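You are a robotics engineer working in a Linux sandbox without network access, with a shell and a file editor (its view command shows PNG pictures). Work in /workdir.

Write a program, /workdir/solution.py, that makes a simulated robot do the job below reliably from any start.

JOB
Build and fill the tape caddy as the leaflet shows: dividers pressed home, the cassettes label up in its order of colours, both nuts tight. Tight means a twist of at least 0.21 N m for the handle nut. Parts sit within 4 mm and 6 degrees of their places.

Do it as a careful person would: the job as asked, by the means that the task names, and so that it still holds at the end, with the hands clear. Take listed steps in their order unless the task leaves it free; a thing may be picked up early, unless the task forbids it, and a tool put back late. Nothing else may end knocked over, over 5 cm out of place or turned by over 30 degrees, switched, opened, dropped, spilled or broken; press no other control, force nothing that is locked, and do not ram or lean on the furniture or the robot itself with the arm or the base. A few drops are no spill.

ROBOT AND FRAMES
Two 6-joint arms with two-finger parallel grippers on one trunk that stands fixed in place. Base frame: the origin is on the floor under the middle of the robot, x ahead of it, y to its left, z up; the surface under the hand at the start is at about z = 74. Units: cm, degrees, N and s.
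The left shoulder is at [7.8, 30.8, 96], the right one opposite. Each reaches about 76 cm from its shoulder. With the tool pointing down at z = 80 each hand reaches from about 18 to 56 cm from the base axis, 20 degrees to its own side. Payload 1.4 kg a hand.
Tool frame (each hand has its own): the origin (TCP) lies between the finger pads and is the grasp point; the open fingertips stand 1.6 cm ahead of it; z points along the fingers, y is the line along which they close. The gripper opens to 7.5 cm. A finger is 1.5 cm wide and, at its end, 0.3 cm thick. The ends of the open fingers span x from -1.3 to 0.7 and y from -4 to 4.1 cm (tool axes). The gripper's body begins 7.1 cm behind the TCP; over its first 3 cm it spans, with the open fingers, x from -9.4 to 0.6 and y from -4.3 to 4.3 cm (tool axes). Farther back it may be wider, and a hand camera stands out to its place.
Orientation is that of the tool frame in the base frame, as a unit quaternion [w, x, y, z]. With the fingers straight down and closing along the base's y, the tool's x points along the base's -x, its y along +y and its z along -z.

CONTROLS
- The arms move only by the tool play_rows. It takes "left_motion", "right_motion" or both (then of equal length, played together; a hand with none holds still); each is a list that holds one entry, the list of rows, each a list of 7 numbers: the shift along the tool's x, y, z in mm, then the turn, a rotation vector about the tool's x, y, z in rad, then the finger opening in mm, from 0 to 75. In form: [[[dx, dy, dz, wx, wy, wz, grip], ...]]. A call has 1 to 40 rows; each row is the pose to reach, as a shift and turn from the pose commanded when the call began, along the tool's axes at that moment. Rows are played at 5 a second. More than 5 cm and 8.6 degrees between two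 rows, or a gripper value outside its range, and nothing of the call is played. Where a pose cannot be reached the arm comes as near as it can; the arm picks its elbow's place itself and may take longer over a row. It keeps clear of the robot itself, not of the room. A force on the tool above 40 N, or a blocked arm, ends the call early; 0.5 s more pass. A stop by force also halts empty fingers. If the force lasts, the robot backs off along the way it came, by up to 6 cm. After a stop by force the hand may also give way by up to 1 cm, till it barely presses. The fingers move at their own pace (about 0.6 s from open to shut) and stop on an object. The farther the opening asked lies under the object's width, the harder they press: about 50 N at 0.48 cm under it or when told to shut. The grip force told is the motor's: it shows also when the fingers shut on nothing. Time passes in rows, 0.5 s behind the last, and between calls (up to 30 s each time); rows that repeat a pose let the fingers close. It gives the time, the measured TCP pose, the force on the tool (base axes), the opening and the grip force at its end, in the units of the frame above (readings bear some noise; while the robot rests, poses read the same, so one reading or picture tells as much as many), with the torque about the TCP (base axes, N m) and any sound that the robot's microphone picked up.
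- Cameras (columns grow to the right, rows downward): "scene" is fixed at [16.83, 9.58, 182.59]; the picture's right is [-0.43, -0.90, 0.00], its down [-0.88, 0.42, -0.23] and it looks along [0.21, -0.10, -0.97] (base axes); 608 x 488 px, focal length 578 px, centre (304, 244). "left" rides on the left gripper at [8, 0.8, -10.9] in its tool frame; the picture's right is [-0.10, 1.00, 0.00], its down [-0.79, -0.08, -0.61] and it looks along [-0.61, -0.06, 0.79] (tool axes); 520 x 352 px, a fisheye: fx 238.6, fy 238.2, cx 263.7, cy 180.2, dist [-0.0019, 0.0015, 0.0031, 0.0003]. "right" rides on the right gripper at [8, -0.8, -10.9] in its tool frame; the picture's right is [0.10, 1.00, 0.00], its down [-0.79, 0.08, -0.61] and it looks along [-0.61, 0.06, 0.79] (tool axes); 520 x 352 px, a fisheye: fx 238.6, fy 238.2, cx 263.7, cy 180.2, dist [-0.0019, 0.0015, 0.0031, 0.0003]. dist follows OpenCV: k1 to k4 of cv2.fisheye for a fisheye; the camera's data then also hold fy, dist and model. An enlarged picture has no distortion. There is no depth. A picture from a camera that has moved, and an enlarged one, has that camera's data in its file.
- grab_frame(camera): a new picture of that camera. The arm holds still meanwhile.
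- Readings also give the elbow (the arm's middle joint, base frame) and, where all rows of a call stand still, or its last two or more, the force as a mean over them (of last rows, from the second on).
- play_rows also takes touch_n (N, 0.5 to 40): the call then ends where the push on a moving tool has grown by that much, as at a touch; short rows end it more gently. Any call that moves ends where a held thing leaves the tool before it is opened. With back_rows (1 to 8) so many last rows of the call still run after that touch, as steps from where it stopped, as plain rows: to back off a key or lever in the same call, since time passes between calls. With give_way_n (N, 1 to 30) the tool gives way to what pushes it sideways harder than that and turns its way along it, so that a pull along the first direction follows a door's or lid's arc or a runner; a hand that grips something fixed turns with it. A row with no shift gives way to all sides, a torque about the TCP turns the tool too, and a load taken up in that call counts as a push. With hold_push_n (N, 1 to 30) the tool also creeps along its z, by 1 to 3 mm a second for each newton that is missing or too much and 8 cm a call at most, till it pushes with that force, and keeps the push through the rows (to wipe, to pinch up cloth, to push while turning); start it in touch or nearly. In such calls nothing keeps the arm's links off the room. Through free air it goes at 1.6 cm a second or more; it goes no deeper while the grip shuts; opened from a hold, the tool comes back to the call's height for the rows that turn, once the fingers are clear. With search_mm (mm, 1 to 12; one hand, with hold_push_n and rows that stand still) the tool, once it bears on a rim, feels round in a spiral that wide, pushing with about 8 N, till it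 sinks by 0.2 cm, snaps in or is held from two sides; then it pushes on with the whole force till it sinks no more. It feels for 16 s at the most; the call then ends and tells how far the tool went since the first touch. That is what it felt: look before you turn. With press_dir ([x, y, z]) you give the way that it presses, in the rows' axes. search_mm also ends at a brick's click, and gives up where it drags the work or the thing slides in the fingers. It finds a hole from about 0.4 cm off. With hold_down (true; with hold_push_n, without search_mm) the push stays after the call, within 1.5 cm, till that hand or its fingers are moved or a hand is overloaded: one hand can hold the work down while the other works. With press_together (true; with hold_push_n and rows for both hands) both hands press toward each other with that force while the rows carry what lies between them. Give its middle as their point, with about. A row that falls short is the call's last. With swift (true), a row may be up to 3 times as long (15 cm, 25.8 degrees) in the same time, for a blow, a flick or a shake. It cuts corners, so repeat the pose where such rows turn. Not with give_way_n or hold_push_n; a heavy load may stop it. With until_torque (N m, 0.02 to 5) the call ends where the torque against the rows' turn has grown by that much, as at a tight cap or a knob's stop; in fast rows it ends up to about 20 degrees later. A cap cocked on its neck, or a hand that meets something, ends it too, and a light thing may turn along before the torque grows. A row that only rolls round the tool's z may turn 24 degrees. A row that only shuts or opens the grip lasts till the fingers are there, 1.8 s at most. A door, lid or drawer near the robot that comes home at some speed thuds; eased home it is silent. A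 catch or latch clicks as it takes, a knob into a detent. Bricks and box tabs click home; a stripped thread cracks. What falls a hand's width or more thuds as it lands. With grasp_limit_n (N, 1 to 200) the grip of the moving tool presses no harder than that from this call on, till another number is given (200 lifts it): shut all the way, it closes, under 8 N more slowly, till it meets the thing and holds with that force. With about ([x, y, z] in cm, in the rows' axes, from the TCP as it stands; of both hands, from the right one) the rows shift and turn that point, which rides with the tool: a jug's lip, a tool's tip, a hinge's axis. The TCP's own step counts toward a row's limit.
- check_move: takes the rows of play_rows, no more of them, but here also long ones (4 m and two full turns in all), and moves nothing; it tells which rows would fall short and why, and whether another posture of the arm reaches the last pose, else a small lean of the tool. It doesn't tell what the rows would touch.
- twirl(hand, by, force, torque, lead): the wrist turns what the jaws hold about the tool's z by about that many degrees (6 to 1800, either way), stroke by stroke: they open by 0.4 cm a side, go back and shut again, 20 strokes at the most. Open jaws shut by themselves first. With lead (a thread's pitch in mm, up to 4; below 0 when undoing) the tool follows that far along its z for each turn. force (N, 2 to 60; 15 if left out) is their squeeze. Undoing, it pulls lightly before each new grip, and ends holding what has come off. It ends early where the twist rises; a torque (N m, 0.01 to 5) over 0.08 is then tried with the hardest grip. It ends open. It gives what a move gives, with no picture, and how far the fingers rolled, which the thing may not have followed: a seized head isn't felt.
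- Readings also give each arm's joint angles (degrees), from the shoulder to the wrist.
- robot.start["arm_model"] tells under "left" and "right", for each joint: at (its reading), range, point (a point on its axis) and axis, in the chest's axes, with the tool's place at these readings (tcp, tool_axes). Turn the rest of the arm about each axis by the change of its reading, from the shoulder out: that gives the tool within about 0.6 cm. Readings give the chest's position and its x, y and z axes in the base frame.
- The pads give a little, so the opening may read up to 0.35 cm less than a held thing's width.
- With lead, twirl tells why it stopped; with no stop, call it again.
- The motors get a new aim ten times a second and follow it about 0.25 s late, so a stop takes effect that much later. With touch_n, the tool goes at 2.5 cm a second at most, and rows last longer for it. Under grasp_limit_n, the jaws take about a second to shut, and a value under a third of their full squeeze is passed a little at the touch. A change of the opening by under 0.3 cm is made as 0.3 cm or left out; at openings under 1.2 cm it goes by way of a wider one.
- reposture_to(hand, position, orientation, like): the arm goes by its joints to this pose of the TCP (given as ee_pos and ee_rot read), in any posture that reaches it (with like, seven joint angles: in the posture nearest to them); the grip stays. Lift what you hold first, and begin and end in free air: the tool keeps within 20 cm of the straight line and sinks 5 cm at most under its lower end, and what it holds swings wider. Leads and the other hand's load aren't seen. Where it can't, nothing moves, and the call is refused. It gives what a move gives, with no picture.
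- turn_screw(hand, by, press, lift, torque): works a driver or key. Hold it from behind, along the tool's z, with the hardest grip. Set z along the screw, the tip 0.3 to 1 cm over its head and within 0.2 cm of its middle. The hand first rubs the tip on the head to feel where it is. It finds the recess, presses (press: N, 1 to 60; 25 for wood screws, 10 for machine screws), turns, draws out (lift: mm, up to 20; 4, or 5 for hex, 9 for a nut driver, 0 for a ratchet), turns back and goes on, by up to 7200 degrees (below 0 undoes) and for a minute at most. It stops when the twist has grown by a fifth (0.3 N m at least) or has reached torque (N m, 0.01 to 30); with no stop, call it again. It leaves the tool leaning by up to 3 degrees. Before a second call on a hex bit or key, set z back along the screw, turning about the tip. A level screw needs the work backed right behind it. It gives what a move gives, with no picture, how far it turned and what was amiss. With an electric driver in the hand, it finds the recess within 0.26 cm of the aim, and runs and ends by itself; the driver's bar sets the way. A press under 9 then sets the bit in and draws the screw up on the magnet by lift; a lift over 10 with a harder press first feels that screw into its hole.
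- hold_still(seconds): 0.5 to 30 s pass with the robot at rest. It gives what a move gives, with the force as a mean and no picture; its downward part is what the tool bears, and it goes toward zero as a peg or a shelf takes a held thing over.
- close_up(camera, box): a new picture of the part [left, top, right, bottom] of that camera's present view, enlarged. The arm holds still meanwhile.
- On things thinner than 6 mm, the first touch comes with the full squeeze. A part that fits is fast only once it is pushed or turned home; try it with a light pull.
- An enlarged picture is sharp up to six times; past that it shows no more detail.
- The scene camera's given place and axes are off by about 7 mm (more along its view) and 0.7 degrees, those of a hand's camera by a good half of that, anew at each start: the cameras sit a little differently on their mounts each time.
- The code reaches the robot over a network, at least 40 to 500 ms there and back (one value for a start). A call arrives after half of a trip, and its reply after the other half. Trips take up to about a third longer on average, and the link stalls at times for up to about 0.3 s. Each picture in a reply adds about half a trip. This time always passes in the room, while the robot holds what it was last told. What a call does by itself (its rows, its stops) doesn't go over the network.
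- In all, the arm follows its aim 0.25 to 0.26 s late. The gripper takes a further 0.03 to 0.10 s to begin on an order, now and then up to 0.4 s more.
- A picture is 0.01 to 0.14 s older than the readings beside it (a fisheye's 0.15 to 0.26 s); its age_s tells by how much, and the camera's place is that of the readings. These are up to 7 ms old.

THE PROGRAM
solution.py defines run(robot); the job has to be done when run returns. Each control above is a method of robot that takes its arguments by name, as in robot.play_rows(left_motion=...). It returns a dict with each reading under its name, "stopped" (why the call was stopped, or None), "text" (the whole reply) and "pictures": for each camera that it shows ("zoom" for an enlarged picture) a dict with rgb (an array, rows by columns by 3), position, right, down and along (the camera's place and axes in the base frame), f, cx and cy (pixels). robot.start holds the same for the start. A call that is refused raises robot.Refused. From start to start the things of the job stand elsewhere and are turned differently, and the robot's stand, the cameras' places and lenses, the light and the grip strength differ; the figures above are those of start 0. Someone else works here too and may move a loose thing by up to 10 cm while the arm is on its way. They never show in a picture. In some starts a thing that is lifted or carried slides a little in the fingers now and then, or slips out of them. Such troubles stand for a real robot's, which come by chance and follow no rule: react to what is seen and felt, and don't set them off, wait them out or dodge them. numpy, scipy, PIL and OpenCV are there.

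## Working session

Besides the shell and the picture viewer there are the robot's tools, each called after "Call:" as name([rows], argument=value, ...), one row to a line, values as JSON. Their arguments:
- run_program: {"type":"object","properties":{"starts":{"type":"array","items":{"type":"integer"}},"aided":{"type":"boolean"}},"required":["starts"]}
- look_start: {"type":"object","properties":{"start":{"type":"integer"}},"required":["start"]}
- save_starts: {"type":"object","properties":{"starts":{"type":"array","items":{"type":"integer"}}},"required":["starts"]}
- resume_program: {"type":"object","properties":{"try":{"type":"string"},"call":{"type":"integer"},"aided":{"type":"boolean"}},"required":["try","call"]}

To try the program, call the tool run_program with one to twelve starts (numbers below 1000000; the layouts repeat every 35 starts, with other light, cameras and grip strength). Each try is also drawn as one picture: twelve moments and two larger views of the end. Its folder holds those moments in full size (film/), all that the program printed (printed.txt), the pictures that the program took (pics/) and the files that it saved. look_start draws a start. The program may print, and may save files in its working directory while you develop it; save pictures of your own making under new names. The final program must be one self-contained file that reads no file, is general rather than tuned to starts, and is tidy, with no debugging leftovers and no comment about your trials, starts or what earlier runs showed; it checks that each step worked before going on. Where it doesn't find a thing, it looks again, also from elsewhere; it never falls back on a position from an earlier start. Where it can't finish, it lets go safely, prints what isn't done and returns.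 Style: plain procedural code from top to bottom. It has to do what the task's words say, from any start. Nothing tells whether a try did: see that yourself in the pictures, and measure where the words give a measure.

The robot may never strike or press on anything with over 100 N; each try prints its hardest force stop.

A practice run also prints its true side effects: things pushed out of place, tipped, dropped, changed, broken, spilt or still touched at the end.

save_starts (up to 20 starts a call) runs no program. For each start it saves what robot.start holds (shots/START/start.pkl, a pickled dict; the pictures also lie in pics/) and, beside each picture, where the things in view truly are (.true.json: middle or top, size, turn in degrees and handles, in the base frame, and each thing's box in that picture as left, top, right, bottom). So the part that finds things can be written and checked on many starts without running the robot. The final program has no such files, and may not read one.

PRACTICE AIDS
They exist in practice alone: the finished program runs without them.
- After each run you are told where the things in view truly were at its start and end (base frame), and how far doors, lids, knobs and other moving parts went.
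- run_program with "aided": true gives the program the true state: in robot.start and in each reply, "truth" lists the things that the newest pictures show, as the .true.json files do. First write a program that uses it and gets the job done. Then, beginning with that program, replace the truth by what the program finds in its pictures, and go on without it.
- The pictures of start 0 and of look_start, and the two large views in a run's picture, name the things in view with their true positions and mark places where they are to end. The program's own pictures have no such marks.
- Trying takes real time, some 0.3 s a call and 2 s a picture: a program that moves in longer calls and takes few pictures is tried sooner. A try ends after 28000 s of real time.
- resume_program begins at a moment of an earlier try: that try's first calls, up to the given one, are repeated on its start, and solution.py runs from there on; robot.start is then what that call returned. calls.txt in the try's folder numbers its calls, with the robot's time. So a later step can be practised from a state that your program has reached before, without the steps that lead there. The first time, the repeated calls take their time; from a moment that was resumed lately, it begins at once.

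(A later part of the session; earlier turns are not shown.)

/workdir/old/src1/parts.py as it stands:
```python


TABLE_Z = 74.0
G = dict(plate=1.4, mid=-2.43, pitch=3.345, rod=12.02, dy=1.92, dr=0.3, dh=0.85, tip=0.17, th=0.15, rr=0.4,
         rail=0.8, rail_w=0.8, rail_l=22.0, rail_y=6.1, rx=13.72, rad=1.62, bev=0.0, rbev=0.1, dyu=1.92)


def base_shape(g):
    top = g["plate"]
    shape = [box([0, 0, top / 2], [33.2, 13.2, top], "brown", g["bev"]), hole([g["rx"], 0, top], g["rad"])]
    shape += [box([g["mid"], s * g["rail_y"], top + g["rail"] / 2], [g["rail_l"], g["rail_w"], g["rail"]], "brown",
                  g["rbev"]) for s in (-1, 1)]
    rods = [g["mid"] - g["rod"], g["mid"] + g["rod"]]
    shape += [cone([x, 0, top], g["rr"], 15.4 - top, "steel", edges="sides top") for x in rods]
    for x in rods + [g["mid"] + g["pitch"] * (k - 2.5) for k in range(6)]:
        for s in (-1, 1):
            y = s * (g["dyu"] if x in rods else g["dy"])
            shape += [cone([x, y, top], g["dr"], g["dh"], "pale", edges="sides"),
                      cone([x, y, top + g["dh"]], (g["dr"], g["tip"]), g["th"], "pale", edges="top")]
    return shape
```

View /workdir/v/a.png

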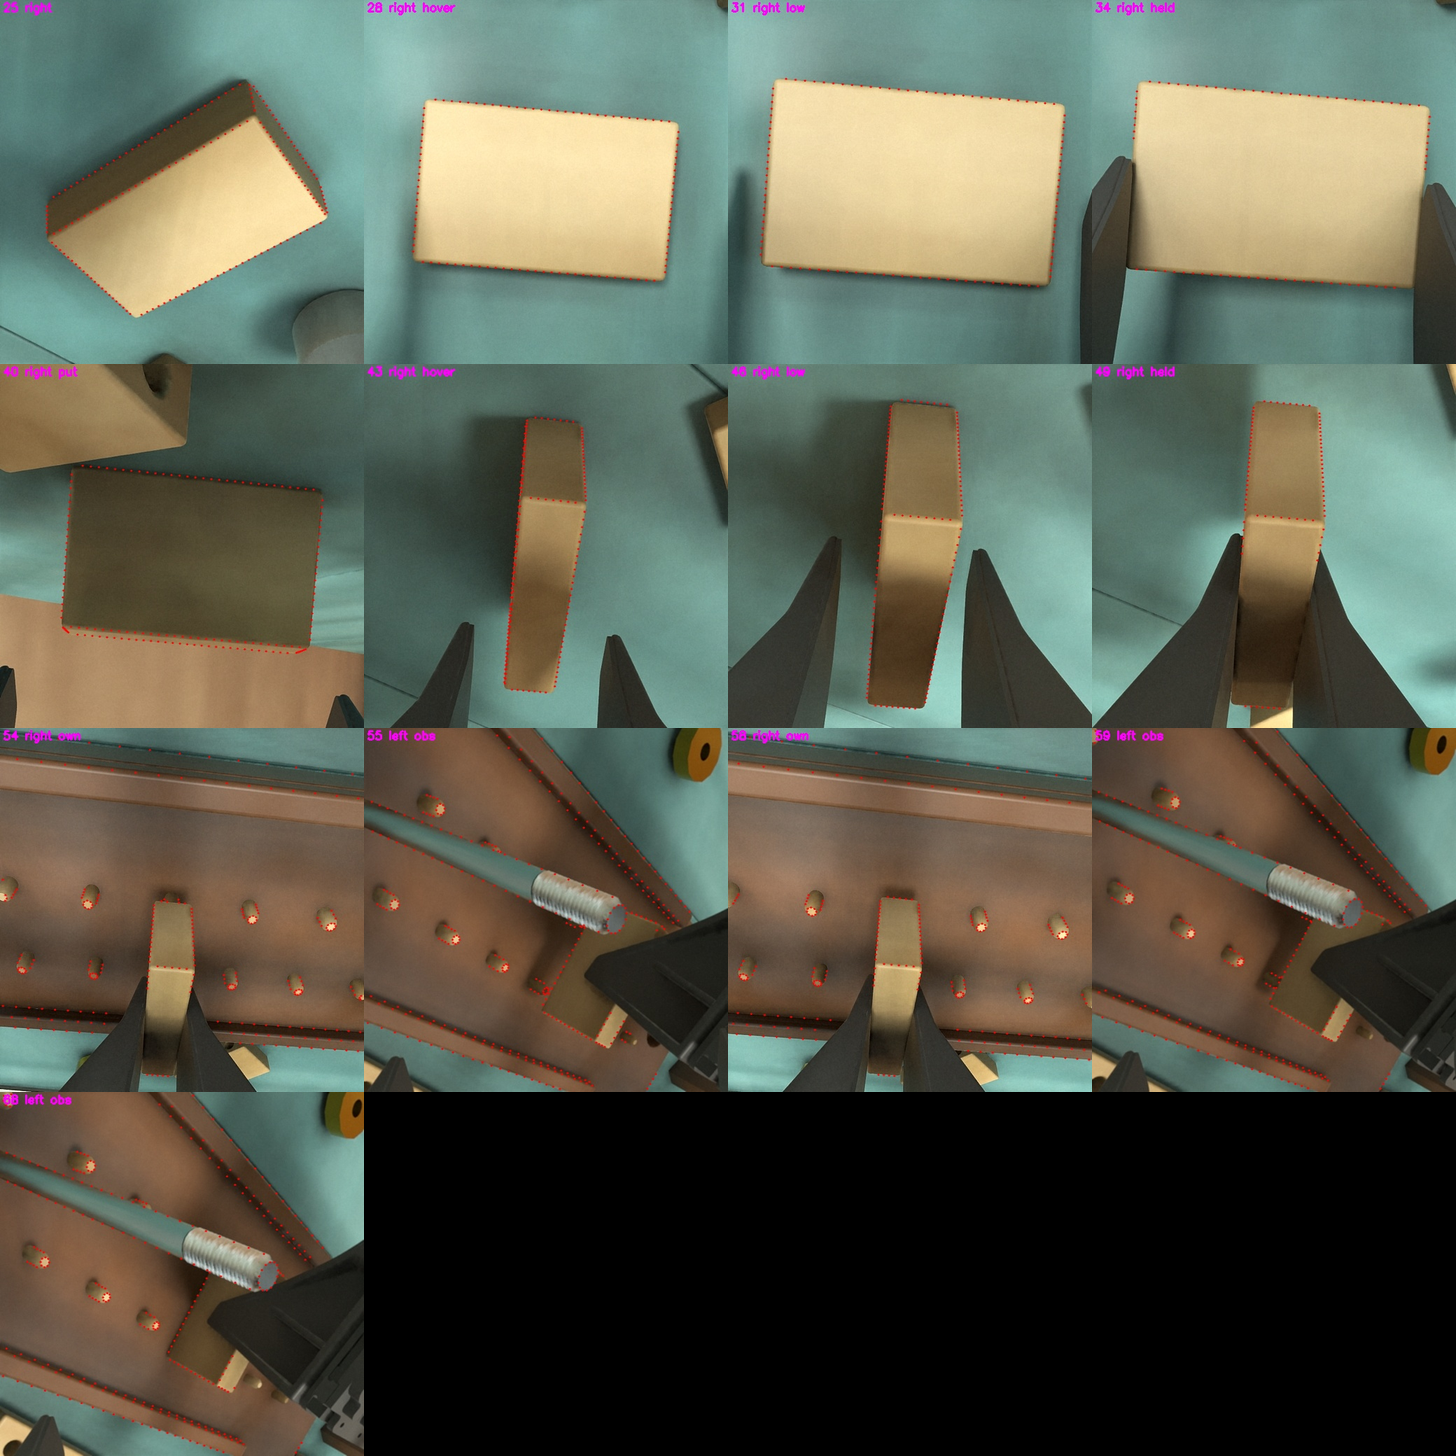

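```bash
cd /workdir; ls; wc -l src/*.py; cat build.py; cat src/kin.py src/state.py
```

```text
build.py
dev.py
gridov.py
mont.py
old
pics
runs
shots
show_truth.py
solution.py
src
start0
t1.py
t10.py
t11.py
t12.py
t13.py
t14.py
t15.py
t2.py
t3.py
t4.py
t5.py
t6.py
t7.py
t8.py
t9.py
topview.py
v
   54 src/cam.py
   58 src/coll.py
   40 src/devcal.py
   12 src/devcal_fn.py
   39 src/devmove.py
   40 src/devrun.py
   17 src/devtruth.py
   67 src/exp0.py
   41 src/exp1.py
   31 src/exp2.py
  150 src/kin.py
  169 src/look.py
  202 src/move.py
  134 src/parts.py
  196 src/plan.py
  109 src/shapes.py
  127 src/state.py
  126 src/track.py
 1612 total
import sys
mods='kin state cam shapes parts track look move plan'.split()+sys.argv[1:]
open('/workdir/solution.py','w').write(''.join(open(f'/workdir/src/{m}.py').read() for m in mods))
"""Builds and fills the tape caddy.

One Kalman filter holds the arms' calibration and the pose of every part. Pictures are matched against
solid models of the parts, a planner finds grasps and regrasps, and each step is checked and retried.
Units: cm, radians unless named otherwise, N.
"""
from functools import lru_cache

import cv2
import numpy as np
from scipy.spatial import ConvexHull
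from scipy.spatial.transform import Rotation

HANDS = ("left", "right")
TABLE = 74.0
DEG = np.pi / 180
UP = np.array([0.0, 0.0, 1.0])
ARM = {}


# ---------------------------------------------------------------- poses and arm kinematics

def rot(v):
    return cv2.Rodrigues(np.asarray(v, float).reshape(3, 1))[0]


def rotvec(R):
    return Rotation.from_matrix(R).as_rotvec()


def unit(v):
    return v / (np.linalg.norm(v, axis=-1, keepdims=True) + 1e-12)


def pose(R, p):
    R, p = np.asarray(R, float), np.asarray(p, float)
    T = np.zeros(np.broadcast_shapes(R.shape[:-2], p.shape[:-1]) + (4, 4))
    T[..., :3, :3], T[..., :3, 3], T[..., 3, 3] = R, p, 1
    return T


def shift(p):
    return pose(np.eye(3), p)


def spin(angle):
    c, s = np.cos(angle), np.sin(angle)
    return pose(np.stack([c, -s, 0 * c, s, c, 0 * c, 0 * c, 0 * c, 1 + 0 * c], -1).reshape(np.shape(c) + (3, 3)), 0 * UP)


def inv(T):
    R = np.swapaxes(T[..., :3, :3], -1, -2)
    return pose(R, -(R @ T[..., :3, 3:])[..., 0])


def apply(T, P):
    return np.asarray(P, float) @ T[:3, :3].T + T[:3, 3]


def moved(T, d):
    """T shifted by d[:3] and turned by d[3:], both in its own axes."""
    return T @ pose(rot(d[3:]), d[:3])


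def offset(T0, T):
    d = inv(T0) @ T
    return np.r_[d[:3, 3], rotvec(d[:3, :3])]


def adjoint(T):
    A = np.zeros((6, 6))
    A[:3, :3] = A[3:, 3:] = T[:3, :3]
    A[:3, 3:] = np.cross(np.eye(3), T[:3, 3]) @ T[:3, :3]
    return A


def read_pose(reply, hand):
    w, x, y, z = reply[hand + "_ee_rot"]
    return pose(Rotation.from_quat([x, y, z, w]).as_matrix(), reply[hand + "_ee_pos"])


def load_arms(start):
    """Link lengths and joint ranges, from the robot's own arm model."""
    chest = np.array(start["chest position"], float)
    for hand in HANDS:
        m = start["arm_model"][hand]
        used = [0, 1, 3, 4, 5, 6]
        q = np.radians(np.array(m["at"])[used])
        P = np.array(m["point"], float)[used] + chest
        A = unit(np.array(m["axis"], float)[used])
        u, _, vt = np.linalg.svd(np.array(m["tool_axes"], float).T)
        tool = pose(u @ vt, np.array(m["tcp"]) + chest)
        wrist = P[4] + A[4] * np.dot(P[5] - P[4], A[4])
        fore = P[3] - P[2]
        screws = np.zeros((6, 4, 4))
        screws[:, :3, :3], screws[:, :3, 3] = np.cross(np.eye(3), A[:, None]), np.cross(P, A)
        ARM[hand] = dict(
            q=q, P=P, A=A, screws=screws, tool=tool, side=A[0][2], foot=P[0],
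            range=np.radians(np.array(m["range"])[used]), out=np.linalg.norm((P[1] - P[0])[:2]), height=P[1][2],
            upper=np.linalg.norm(P[2] - P[1]), fore=np.linalg.norm(fore),
            bend=q[1] + q[2] - np.arctan2(np.linalg.norm(fore[:2]), fore[2]),
            drop=np.linalg.norm(wrist - P[3]), wrist=apply(inv(tool), wrist))


def forward(hand, q):
    """Tool pose, joint points and joint axes at joint angles q of any leading shape."""
    a = ARM[hand]
    T, points, axes = np.eye(4), [], []
    for j, K in enumerate(a["screws"]):
        turn = (q[..., j] - a["q"][j])[..., None, None]
        T = T @ (np.eye(4) + np.sin(turn) * K + (1 - np.cos(turn)) * (K @ K))
        points.append(T[..., :3, :3] @ a["P"][j] + T[..., :3, 3])
        axes.append(T[..., :3, :3] @ a["A"][j])
    return T @ a["tool"], np.stack(points, -2), np.stack(axes, -2)


def inverse(hand, T, zero=0.0):
    """Joint readings for tool poses of any leading shape, and the degrees left to the nearest limit."""
    a = ARM[hand]
    R = T[..., :3, :3]
    W = T[..., :3, 3] + R @ a["wrist"] - a["foot"] * [1, 1, 0]
    az = np.arctan2(W[..., 1], W[..., 0])
    c, s = np.cos(az), np.sin(az)
    z, x = R[..., 2], R[..., 0]
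    zr, zn = z[..., 0] * c + z[..., 1] * s, -z[..., 0] * s + z[..., 1] * c
    pitch = np.arctan2(zr, z[..., 2]) % (2 * np.pi)
    r = np.hypot(W[..., 0], W[..., 1]) - a["drop"] * np.sin(pitch) - a["out"]
    h = W[..., 2] - a["drop"] * np.cos(pitch) - a["height"]
    d = np.hypot(r, h)
    elbow = np.arccos(np.clip((d * d - a["upper"] ** 2 - a["fore"] ** 2) / (2 * a["upper"] * a["fore"]), -1, 1))
    q2 = np.arctan2(r, h) - np.arctan2(a["fore"] * np.sin(elbow), a["upper"] + a["fore"] * np.cos(elbow))
    q3 = elbow + a["bend"]
    ahead = np.stack([-np.cos(pitch) * c, -np.cos(pitch) * s, np.sin(pitch)], -1)
    roll = np.arctan2(-np.sum(x * np.cross(ahead, z), -1), -np.sum(x * ahead, -1))
    q = np.stack([az * a["side"], q2, q3, pitch - q2 - q3,
                  np.pi / 2 - a["side"] * np.arcsin(np.clip(zn, -1, 1)), -a["side"] * roll], -1) - zero
    room = np.degrees(np.minimum(q - a["range"][:, 0], a["range"][:, 1] - q).min(-1))
    return q, np.minimum(room, (a["upper"] + a["fore"] - d) * 6)


def gravity_torques(hand, q):
    """The joints' load from the arm's own weight, in N m."""
    T, P, A = forward(hand, q)
    masses = [((P[1] + P[2]) / 2, 1.0, 2), ((P[2] + P[3]) / 2, 0.9, 3), (0.3 * P[3] + 0.7 * P[4], 0.45, 4),
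              (apply(T, [-4.4, 0, -15]), 0.4, 5), (apply(T, [-4.0, 0, -9]), 0.7, 6)]
    torque = np.zeros(6)
    for centre, mass, joints in masses:
        arm = centre - P[:joints]
        torque[:joints] += 0.0981 * mass * (A[:joints, 1] * arm[:, 0] - A[:joints, 0] * arm[:, 1])
    return torque


# ---------------------------------------------------------------- the filter: calibration and poses

VALUE, BLOCK, PARENT, THING = {}, {}, {}, {}
FILTER = {"cov": np.zeros((0, 0))}


def variances(cm, degrees):
    return np.diag(np.r_[np.broadcast_to(cm, 3), np.broadcast_to(degrees, 3) * DEG] ** 2)


def set_block(name, value, cov, parent=None):
    """Start or restart six states of the filter: a pose in its parent's frame, or one number for each joint."""
    if name not in BLOCK:
        BLOCK[name] = slice(len(FILTER["cov"]), len(FILTER["cov"]) + 6)
        FILTER["cov"] = np.pad(FILTER["cov"], (0, 6))
    own, P = BLOCK[name], FILTER["cov"]
    P[own, :] = P[:, own] = 0
    P[own, own] = cov
    VALUE[name], PARENT[name] = value, parent


def loosen(name, cov):
    FILTER["cov"][BLOCK[name], BLOCK[name]] += cov


def level_cov(T, cm, degrees, lean=0.03):
    """The uncertainty, in its own axes, of a thing that rests on a level surface."""
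    A = adjoint(pose(T[:3, :3].T, 0 * UP))
    return A @ variances([cm, cm, 0.1 * lean], [lean, lean, degrees]) @ A.T


PLAY = np.array([0.08, 0.06, 0.06, 0.15, 0.12, 0.2]) * DEG


def start_filter(start):
    load_arms(start)
    set_block("scene camera", camera_pose(start["pictures"]["scene"]), variances([0.6, 0.6, 1.0], 0.6))
    for hand in HANDS:
        a, tool = ARM[hand], read_pose(start, hand)
        a.update(mount=inv(tool) @ camera_pose(start["pictures"][hand]), lens=start["pictures"][hand], command=tool,
                 joints=inverse(hand, tool)[0], gap=start[hand + "_finger_gap"], grip=75.0, held=None)
        set_block(hand + " foot", shift(a["foot"]), variances(0.7, [0.6, 0.9, 0.2]))
        set_block(hand + " zero", np.zeros(6), variances(np.array([0.8, 0.8, 0.8]) * DEG, 2.2))
        set_block(hand + " sag", np.array([0, 0.04, 0.02, 0.55, 0.7, 0.5]) * DEG,
                  variances(np.array([0.01, 0.05, 0.08]) * DEG, [0.3, 0.3, 0.5]))
        set_block(hand + " play", np.zeros(6), np.diag(PLAY ** 2))
        set_block(hand + " camera", a["mount"], variances(0.3, 0.35), hand)


def note_joints(hand, q):
    """Take in new joint readings. What was known of a joint's play fades as the joint moves."""
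    keep = np.exp(-np.abs(q - ARM[hand]["joints"]) / (3 * DEG))
    own, P = BLOCK[hand + " play"], FILTER["cov"]
    P[own, :] *= keep[:, None]
    P[:, own] *= keep
    P[own, own] += np.diag(PLAY ** 2 * (1 - keep ** 2))
    VALUE[hand + " play"] = VALUE[hand + " play"] * keep
    ARM[hand]["joints"] = q


def foot_error(hand):
    return VALUE[hand + " foot"] @ shift(-ARM[hand]["foot"])


def joint_error(hand, q):
    return VALUE[hand + " zero"] + VALUE[hand + " sag"] * gravity_torques(hand, q) + VALUE[hand + " play"]


def frame(name):
    """The true pose of a hand, a camera or a thing, and how it moves with the filter's states."""
    if name is None:
        return np.eye(4), np.zeros((6, len(FILTER["cov"])))
    if name not in HANDS:
        T, J = frame(PARENT[name])
        T = T @ VALUE[name]
        J[:, BLOCK[name]] += adjoint(T)
        return T, J
    q, J = ARM[name]["joints"], frame(None)[1]
    T, points, axes = forward(name, q + joint_error(name, q))
    screws = adjoint(foot_error(name)) @ np.vstack([np.cross(points, axes).T, axes.T])
    J[:, BLOCK[name + " zero"]] = J[:, BLOCK[name + " play"]] = screws
    J[:, BLOCK[name + " sag"]] = screws * gravity_torques(name, q)
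    J[:, BLOCK[name + " foot"]] = adjoint(VALUE[name + " foot"])
    return foot_error(name) @ T, J


def where(name):
    if name in HANDS:
        return frame(name)[0]
    return VALUE[name] if PARENT[name] is None else where(PARENT[name]) @ VALUE[name]


def relative(a, b):
    """The pose of b as seen from a, its rates with the filter's states and its covariance in b's axes."""
    (Ta, Ja), (Tb, Jb) = frame(a), frame(b)
    H = adjoint(inv(Tb)) @ (Jb - Ja)
    return inv(Ta) @ Tb, H, H @ FILTER["cov"] @ H.T


def update_filter(H, before, change, after):
    """A measurement has changed a relative pose by change, and its covariance from before to after."""
    gain = np.linalg.solve(before, H @ FILTER["cov"]).T
    P = FILTER["cov"] - gain @ (before - after) @ gain.T
    FILTER["cov"] = (P + P.T) / 2
    step = gain @ change
    for name, own in BLOCK.items():
        VALUE[name] = moved(VALUE[name], step[own]) if VALUE[name].ndim == 2 else VALUE[name] + step[own]


def solve(hand, T):
    """Rough joint readings that bring the true tool to the poses T, and the room left to the limits."""
    return inverse(hand, inv(foot_error(hand)) @ T, ARM[hand].get("error", VALUE[hand + " zero"]))


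def solve_exactly(hand, T):
    q = inverse(hand, inv(foot_error(hand)) @ T)[0]
    return q - joint_error(hand, q - joint_error(hand, q))


def turn_block(name, F):
    """Give a thing other axes, turned by F, without changing what is known of it."""
    A, own, P = adjoint(inv(F)), BLOCK[name], FILTER["cov"]
    VALUE[name] = VALUE[name] @ F
    P[own, :] = A @ P[own, :]
    P[:, own] = P[:, own] @ A.T
```

```bash
cd /workdir; cat src/cam.py src/shapes.py src/parts.py
```

```text
# ---------------------------------------------------------------- cameras

def camera_pose(pic):
    u, _, vt = np.linalg.svd(np.column_stack([pic["right"], pic["down"], pic["along"]]))
    return pose(u @ vt, pic["position"])


def project(pic, P):
    """Pixels of points given in the camera's frame."""
    centre = np.array([pic["cx"], pic["cy"]]) - 0.5
    if "dist" not in pic:
        return centre + pic["f"] * P[..., :2] / np.maximum(P[..., 2:], 1e-3)
    r = np.hypot(P[..., 0], P[..., 1]) + 1e-9
    a = np.arctan2(r, P[..., 2])
    k = pic["dist"]
    s = a * (1 + a ** 2 * (k[0] + a ** 2 * (k[1] + a ** 2 * (k[2] + a ** 2 * k[3])))) / r
    return centre + P[..., :2] * s[..., None] * [pic["f"], pic["fy"]]


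def rays(pic, uv):
    """Unit directions, in the camera's frame, of pixels."""
    x, y = (uv[..., 0] + 0.5 - pic["cx"]) / pic["f"], (uv[..., 1] + 0.5 - pic["cy"]) / pic.get("fy", pic["f"])
    if "dist" not in pic:
        return unit(np.stack([x, y, np.ones_like(x)], -1))
    r = np.hypot(x, y) + 1e-9
    a, k = r, pic["dist"]
    for _ in range(4):
        a = r / (1 + a ** 2 * (k[0] + a ** 2 * (k[1] + a ** 2 * (k[2] + a ** 2 * k[3]))))
    return np.stack([np.sin(a) * x / r, np.sin(a) * y / r, np.cos(a)], -1)


def in_view(pic, uv, border):
    h, w = pic["rgb"].shape[:2]
    ok = (uv[..., 0] > border) & (uv[..., 0] < w - 1 - border) & (uv[..., 1] > border) & (uv[..., 1] < h - 1 - border)
    if "dist" in pic:
        ok &= np.hypot(uv[..., 0] - pic["cx"], uv[..., 1] - pic["cy"]) < 250 - border
    return ok


def smooth(pic, sigma):
    key = "blur %.1f" % sigma
    if key not in pic:
        pic[key] = cv2.GaussianBlur(pic["rgb"].astype(np.float32), (0, 0), sigma)
    return pic[key]


def pick_pixels(image, uv):
    """The image's values at pixel places of any leading shape."""
    flat = np.asarray(uv, np.float32).reshape(-1, 2)
    grid = np.pad(flat, ((0, 512 - len(flat) % 512), (0, 0))).reshape(-1, 512, 2)
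    values = cv2.remap(image, grid, None, cv2.INTER_LINEAR, borderMode=cv2.BORDER_REPLICATE)
    return values.reshape((-1,) + image.shape[2:])[:len(flat)].reshape(uv.shape[:-1] + image.shape[2:])


# ---------------------------------------------------------------- solids, and how a camera sees them

PAINT = dict(table=(110, 165, 160), pale=(232, 198, 132), brown=(150, 102, 76), brass=(228, 175, 42),
             white=(235, 232, 222), hole=(45, 35, 25), tray=(200, 198, 185), cap=(70, 110, 215),
             green=(55, 145, 65), red=(205, 45, 40), blue=(55, 100, 200), yellow=(240, 205, 45),
             purple=(110, 55, 160), orange=(240, 125, 45), black=(52, 54, 54))


def box(centre, size, paint, bevel=0.0, edges=True):
    half = np.array(size, float) / 2
    return dict(kind="box", T=shift(centre), half=half, paint=paint, bevel=bevel, edges=edges,
                normals=np.vstack([np.eye(3), -np.eye(3)]), offsets=np.tile(half, 2), reach=np.linalg.norm(half))


def cone(foot, radii, height, paint, turn=(0, 0, 0), edges="sides top foot"):
    """A cylinder or a cone's stump that stands on foot, along z turned by turn."""
    a = np.arange(16) * np.pi / 8
    r0, r1 = np.broadcast_to(radii, 2)
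    slope = np.arctan2(r0 - r1, height)
    normals = np.vstack([np.column_stack([np.cos(a) * np.cos(slope), np.sin(a) * np.cos(slope),
                                          np.full(16, np.sin(slope))]), UP, -UP])
    R = rot(turn)
    return dict(kind="cone", T=pose(R, foot + R[:, 2] * height / 2), radii=(r0, r1), paint=paint, edges=edges,
                half=np.array([max(r0, r1), max(r0, r1), height / 2]), normals=normals,
                offsets=np.r_[np.full(16, (r0 + r1) / 2 * np.cos(slope)), height / 2, height / 2],
                reach=np.hypot(max(r0, r1), height / 2))


def hole(centre, radius):
    """The dark mouth of a hole in a top or bottom face."""
    return cone(centre, radius, 0.004, "hole", (np.pi * (centre[2] < 0), 0, 0), "top")


def hull(points, grow):
    points = np.array(points, float)
    middle = points.mean(0)
    planes = np.unique(np.round(ConvexHull(points - middle).equations, 5), axis=0)
    return dict(kind="hull", T=shift(middle), paint="robot", edges=False, normals=planes[:, :3],
                offsets=grow - planes[:, 3], reach=np.linalg.norm(points - middle, axis=1).max() + 2 * grow)


def spread_out(shape, T):
    return [(T @ s["T"], s) for s in shape]


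def cast(origin, directions, solids):
    """For each ray: the distance to the first solid, its index (-1 for none) and the normal there."""
    n = len(directions)
    depth, index, normal = np.full(n, np.inf), np.full(n, -1), np.zeros((n, 3))
    for k, (T, s) in enumerate(solids):
        to = T[:3, 3] - origin
        across = np.sum(to * to, -1) - np.sum(to * directions, 1) ** 2
        near = np.flatnonzero(across < s["reach"] ** 2)
        if len(near) == 0:
            continue
        normals = s["normals"] @ T[:3, :3].T
        rate = directions[near] @ normals.T + 1e-12
        t = (s["offsets"] + (to[near] if to.ndim == 2 else to) @ normals.T) / rate
        entries = np.where(rate < 0, t, -np.inf)
        face = entries.argmax(1)
        enter = entries[np.arange(len(near)), face]
        hit = (enter < np.where(rate > 0, t, np.inf).min(1)) & (enter > 0) & (enter < depth[near])
        depth[near[hit]], index[near[hit]], normal[near[hit]] = enter[hit], k, normals[face[hit]]
    return depth, index, normal


def outline(s, eye, spacing):
    """The edges of a solid as seen from eye: a list of (points, tangents) in the solid's frame."""
    found, half = [], s["half"]

    def line(a, b):
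        length = np.linalg.norm(b - a)
        n = int(np.clip(length / spacing, 1, 30) + 0.99)
        found.append((a + np.outer((np.arange(n) + 0.5) / n, b - a), np.tile((b - a) / length, (n, 1))))

    if s["kind"] == "box":
        for i in range(3):
            j, k = (i + 1) % 3, (i + 2) % 3
            for sj, sk in ((1, 1), (1, -1), (-1, 1), (-1, -1)):
                seen = int(sj * eye[j] > half[j]) + int(sk * eye[k] > half[k])
                if seen == 0 or half[i] < 0.15:
                    continue
                mid, out, along = np.zeros(3), np.zeros(3), np.eye(3)[i]
                mid[j], mid[k], out[j], out[k] = sj * (half[j] - s["bevel"]), sk * (half[k] - s["bevel"]), sj, sk
                if seen == 1:
                    out[j], out[k] = mid[k] - eye[k], eye[j] - mid[j]
                    out *= np.sign(out[j] * sj + out[k] * sk)
                mid += s["bevel"] * unit(out)
                end = along * (half[i] - min(0.15, half[i] / 3))
                line(mid - end, mid + end)
        return found
    r0, r1 = s["radii"]
    facing = np.arctan2(eye[1], eye[0])
    spread = np.arccos(np.clip((r0 + (r1 - r0) * (eye[2] + half[2]) / (2 * half[2]))
                               / (np.hypot(eye[0], eye[1]) + 1e-9), -1, 1))
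    if "sides" in s["edges"] and 0.05 < spread < 3.1:
        for a in (facing - spread, facing + spread):
            c = np.array([np.cos(a), np.sin(a), 0])
            line(c * r0 - half[2] * UP, c * r1 + half[2] * UP)
    for name, r, z in (("top", r1, half[2]), ("foot", r0, -half[2])):
        span = np.pi if np.sign(z) * (eye[2] - z) > 0 else spread
        if name in s["edges"] and (span == np.pi or half[2] > 0.01):
            n = int(np.clip(2 * span * r / spacing, 8 * span / np.pi, 24) + 0.5)
            a = facing + span * ((np.arange(n) + 0.5) / max(n, 1) * 2 - 1)
            found.append((np.column_stack([r * np.cos(a), r * np.sin(a), np.full(n, z)]),
                          np.column_stack([-np.sin(a), np.cos(a), np.zeros(n)])))
    return found


# ---------------------------------------------------------------- the parts and the robot as solids

PLATE, MIDDLE, PITCH, ROD, ROD_TOP, DOWEL, DOWEL_TOP, RECESS = 2.0, -2.4, 3.35, 12.025, 15.4, 1.9, 3.1, 13.7
COLOURS = ("green", "red", "blue", "yellow", "purple", "orange", "black")
SIZE = dict(divider=(1.4, 6.0, 3.8), upright=(2.0, 5.6, 10.5), cassette=(1.7, 10.9, 6.9), handle=(27.0, 2.6, 1.6),
            nut=(2.92, 2.92, 1.1), bottle=(3.0, 3.0, 7.4), rack=(23.7, 12.4, 2.4))


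def base_shape():
    shape = [box([0, 0, PLATE / 2], [33.2, 13.2, PLATE], "brown", 0.02), hole([RECESS, 0, PLATE], 1.62)]
    shape += [box([MIDDLE, s * 6.1, PLATE + 0.45], [22.0, 1.0, 0.9], "brown", 0.2) for s in (-1, 1)]
    rods = [MIDDLE - ROD, MIDDLE + ROD]
    shape += [cone([x, 0, PLATE], 0.38, ROD_TOP - PLATE - 0.1, "steel", edges="sides") for x in rods]
    shape += [cone([x, 0, ROD_TOP - 0.1], (0.38, 0.3), 0.1, "steel", edges="top") for x in rods]
    for x in rods + [MIDDLE + PITCH * (k - 2.5) for k in range(6)]:
        for y in (-DOWEL, DOWEL):
            shape += [cone([x, y, PLATE], 0.3, 0.9, "pale", edges="sides"),
                      cone([x, y, PLATE + 0.9], (0.3, 0.18), 0.2, "pale", edges="top")]
    return shape


def part_shape(kind, colour=None):
    """A part's solids about its middle; the base has its origin on the table."""
    if kind == "base":
        return base_shape()
    if kind == "divider":
        return [box([0, 0, 0], SIZE[kind], "pale", 0.08)]
    if kind == "upright":
        return [box([0, 0, 0], SIZE[kind], "brown", 0.05), hole([0, 0, 5.25], 0.47), hole([0, 0, -5.25], 0.47)]
    if kind == "handle":
        return [box([0, 0, 0], SIZE[kind], "pale", 0.08)] + [
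            hole([x, 0, z], 0.49) for x in (-ROD, ROD) for z in (-0.8, 0.8)]
    if kind == "cassette":
        return [box([0, 0, 0], SIZE[kind], colour, 0.1), box([0, 0, 3.45], [1.14, 6.25, 0.02], "white"),
                box([0, 0, 0.3], [1.72, 9.0, 4.4], "sticker", edges=False)]
    if kind == "nut":
        return [cone([0, 0, -0.55], 1.47, 1.1, "brass"), hole([0, 0, 0.55], 0.41), hole([0, 0, -0.55], 0.41)]
    if kind == "bottle":
        return [cone([0, 0, -3.7], 1.51, 5.25, "white", edges="sides foot"),
                cone([0, 0, 1.55], (1.51, 0.9), 0.75, "white", edges=""), cone([0, 0, 2.33], 0.88, 1.37, "cap")]
    return [box([0, 0, 0], SIZE[kind], "tray", 0.05)]


def part_blocks(kind):
    """The boxes (pose, half sizes) that stand for a part when paths are checked."""
    if kind != "base":
        return [(np.eye(4), np.array(SIZE[kind]) / 2)]
    boxes = [([0, 0, 1.0], [16.6, 6.6, 1.0])]
    for s in (-1, 1):
        boxes += [([MIDDLE, s * 6.1, 2.45], [11.0, 0.5, 0.45]), ([MIDDLE, s * DOWEL, 2.55], [ROD + 0.3, 0.3, 0.55]),
                  ([MIDDLE + s * ROD, 0, ROD_TOP / 2], [0.45, 0.45, ROD_TOP / 2])]
    return [(shift(centre), np.array(half)) for centre, half in boxes]


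@lru_cache(None)
def part_balls(kind):
    """Points on a part's edges and faces, as balls with no radius."""
    half = np.array(SIZE[kind]) / 2
    grid = np.stack(np.meshgrid(*[np.linspace(-h, h, int(h / 0.55) + 2) for h in half]), -1).reshape(-1, 3)
    grid = grid[np.sum(np.isclose(np.abs(grid), half), 1) >= 2]
    if kind in ("nut", "bottle"):
        grid[:, :2] = unit(grid[:, :2]) * half[0]
    return np.column_stack([grid, np.zeros(len(grid))])


def add_thing(name, kind, T, cov, colour=None):
    THING[name] = dict(kind=kind, colour=colour, shape=part_shape(kind, colour), blocks=part_blocks(kind))
    set_block(name, T, cov)


FINGER = [(1.6, -0.6, 0.3), (0.9, -1.2, 0.45), (0.2, -1.85, 0.55), (-0.5, -2.4, 0.65), (-1.2, -3.0, 0.78),
          (-2.4, -4.1, 1.3), (-3.6, -5.5, 1.85), (-4.4, -7.2, 2.2), (-4.9, -9.4, 2.5), (-6.7, -9.4, 2.5)]


@lru_cache(64)
def hand_shape(gap, grow=0.15):
    solids = []
    for s in (-1, 1):
        for part in (FINGER[:5], FINGER[4:7], FINGER[6:]):
            solids.append(hull([(x, s * (gap / 2 + t), z) for z, back, thick in part
                                for x in (back, 0.65) for t in (0, thick)], grow))
    solids.append(hull([(x, y, z) for x in (-9.5, 1.0) for y in (-6.3, 6.3) for z in (-6.0, -8.6)], grow))
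    solids.append(hull([(x, y, z) for x in (-7.5, -1.3) for y in (-3.2, 3.2) for z in (-8.6, -20)], grow))
    return solids


@lru_cache(64)
def hand_balls(hand, gap):
    """The gripper as balls (x, y, z, radius) in the tool frame, with more margin far from the fingertips."""
    balls = []
    for z, back, thick in FINGER:
        for x in np.linspace(back, 0.6, int((0.6 - back) / 1.2) + 2):
            balls += [(x, s * (gap / 2 + t), z, np.clip(-0.05 * (z + 1), 0, 0.25)) for s in (-1, 1) for t in (0, thick)]
    balls += [(x, y, -7.7, 1.35) for x in np.linspace(-8.5, -0.3, 6) for y in np.linspace(-3.4, 3.4, 5)]
    balls += [(-4.4, 0, z, 3.4) for z in (-10.3, -12.3, -14.3)] + [(-8.2, 0, -9.6, 2.0)]
    side = 0.85 if hand == "left" else -0.85
    balls += [(x, side, -12.1, 1.0) for x in np.linspace(-1, 7, 7)] + [(8.6, side, -11.8, 1.75)]
    return np.array(balls)


def arm_balls(hand, q):
    """The wrist, forearm and upper arm as balls, for joint readings of any leading shape."""
    a = ARM[hand]
    q = q + VALUE[hand + " zero"]
    az, pitch = q[..., 0] * a["side"], q[..., 1] + q[..., 2] + q[..., 3]

    def ray(angle):
        return np.stack([np.sin(angle) * np.cos(az), np.sin(angle) * np.sin(az), np.cos(angle)], -1)

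    shoulder = [a["foot"][0], a["foot"][1], a["height"]] + a["out"] * ray(az * 0 + np.pi / 2)
    elbow = shoulder + a["upper"] * ray(q[..., 1])
    fourth = elbow + a["fore"] * ray(q[..., 1] + q[..., 2] - a["bend"])
    wrist = fourth + a["drop"] * ray(pitch)
    points = [wrist, wrist + 5.0 * ray(pitch - np.pi / 2), fourth]
    points += [fourth + (elbow - fourth) * k for k in (0.25, 0.5, 0.75, 1.0)]
    points += [elbow + (shoulder - elbow) * k for k in (0.33, 0.66, 1.0)]
    radii = np.array([3.8, 3.8, 4.6, 3.8, 3.8, 4.2, 5.5, 4.0, 4.0, 5.0])
    points = apply(foot_error(hand), np.stack(points, -2))
    return np.concatenate([points, np.broadcast_to(radii[:, None], points.shape[:-1] + (1,))], -1)


@lru_cache(16)
def lump(radius):
    return hull(radius * unit(np.array(np.meshgrid(*[[-1, 0, 1]] * 3)).reshape(3, -1).T), 0.0)


def arm_solids(hand, with_camera=True):
    T = where(hand)
    solids = spread_out(hand_shape(round(ARM[hand]["gap"], 1)), T)
    if with_camera:
        solids += [(T @ shift([x, 0, -12]), lump(r)) for x, r in ((1.5, 1.6), (4.5, 1.6), (8.5, 2.6))]
    return solids + [(shift(b[:3]), lump(round(b[3] + 1.2, 1))) for b in arm_balls(hand, ARM[hand]["joints"])]
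```

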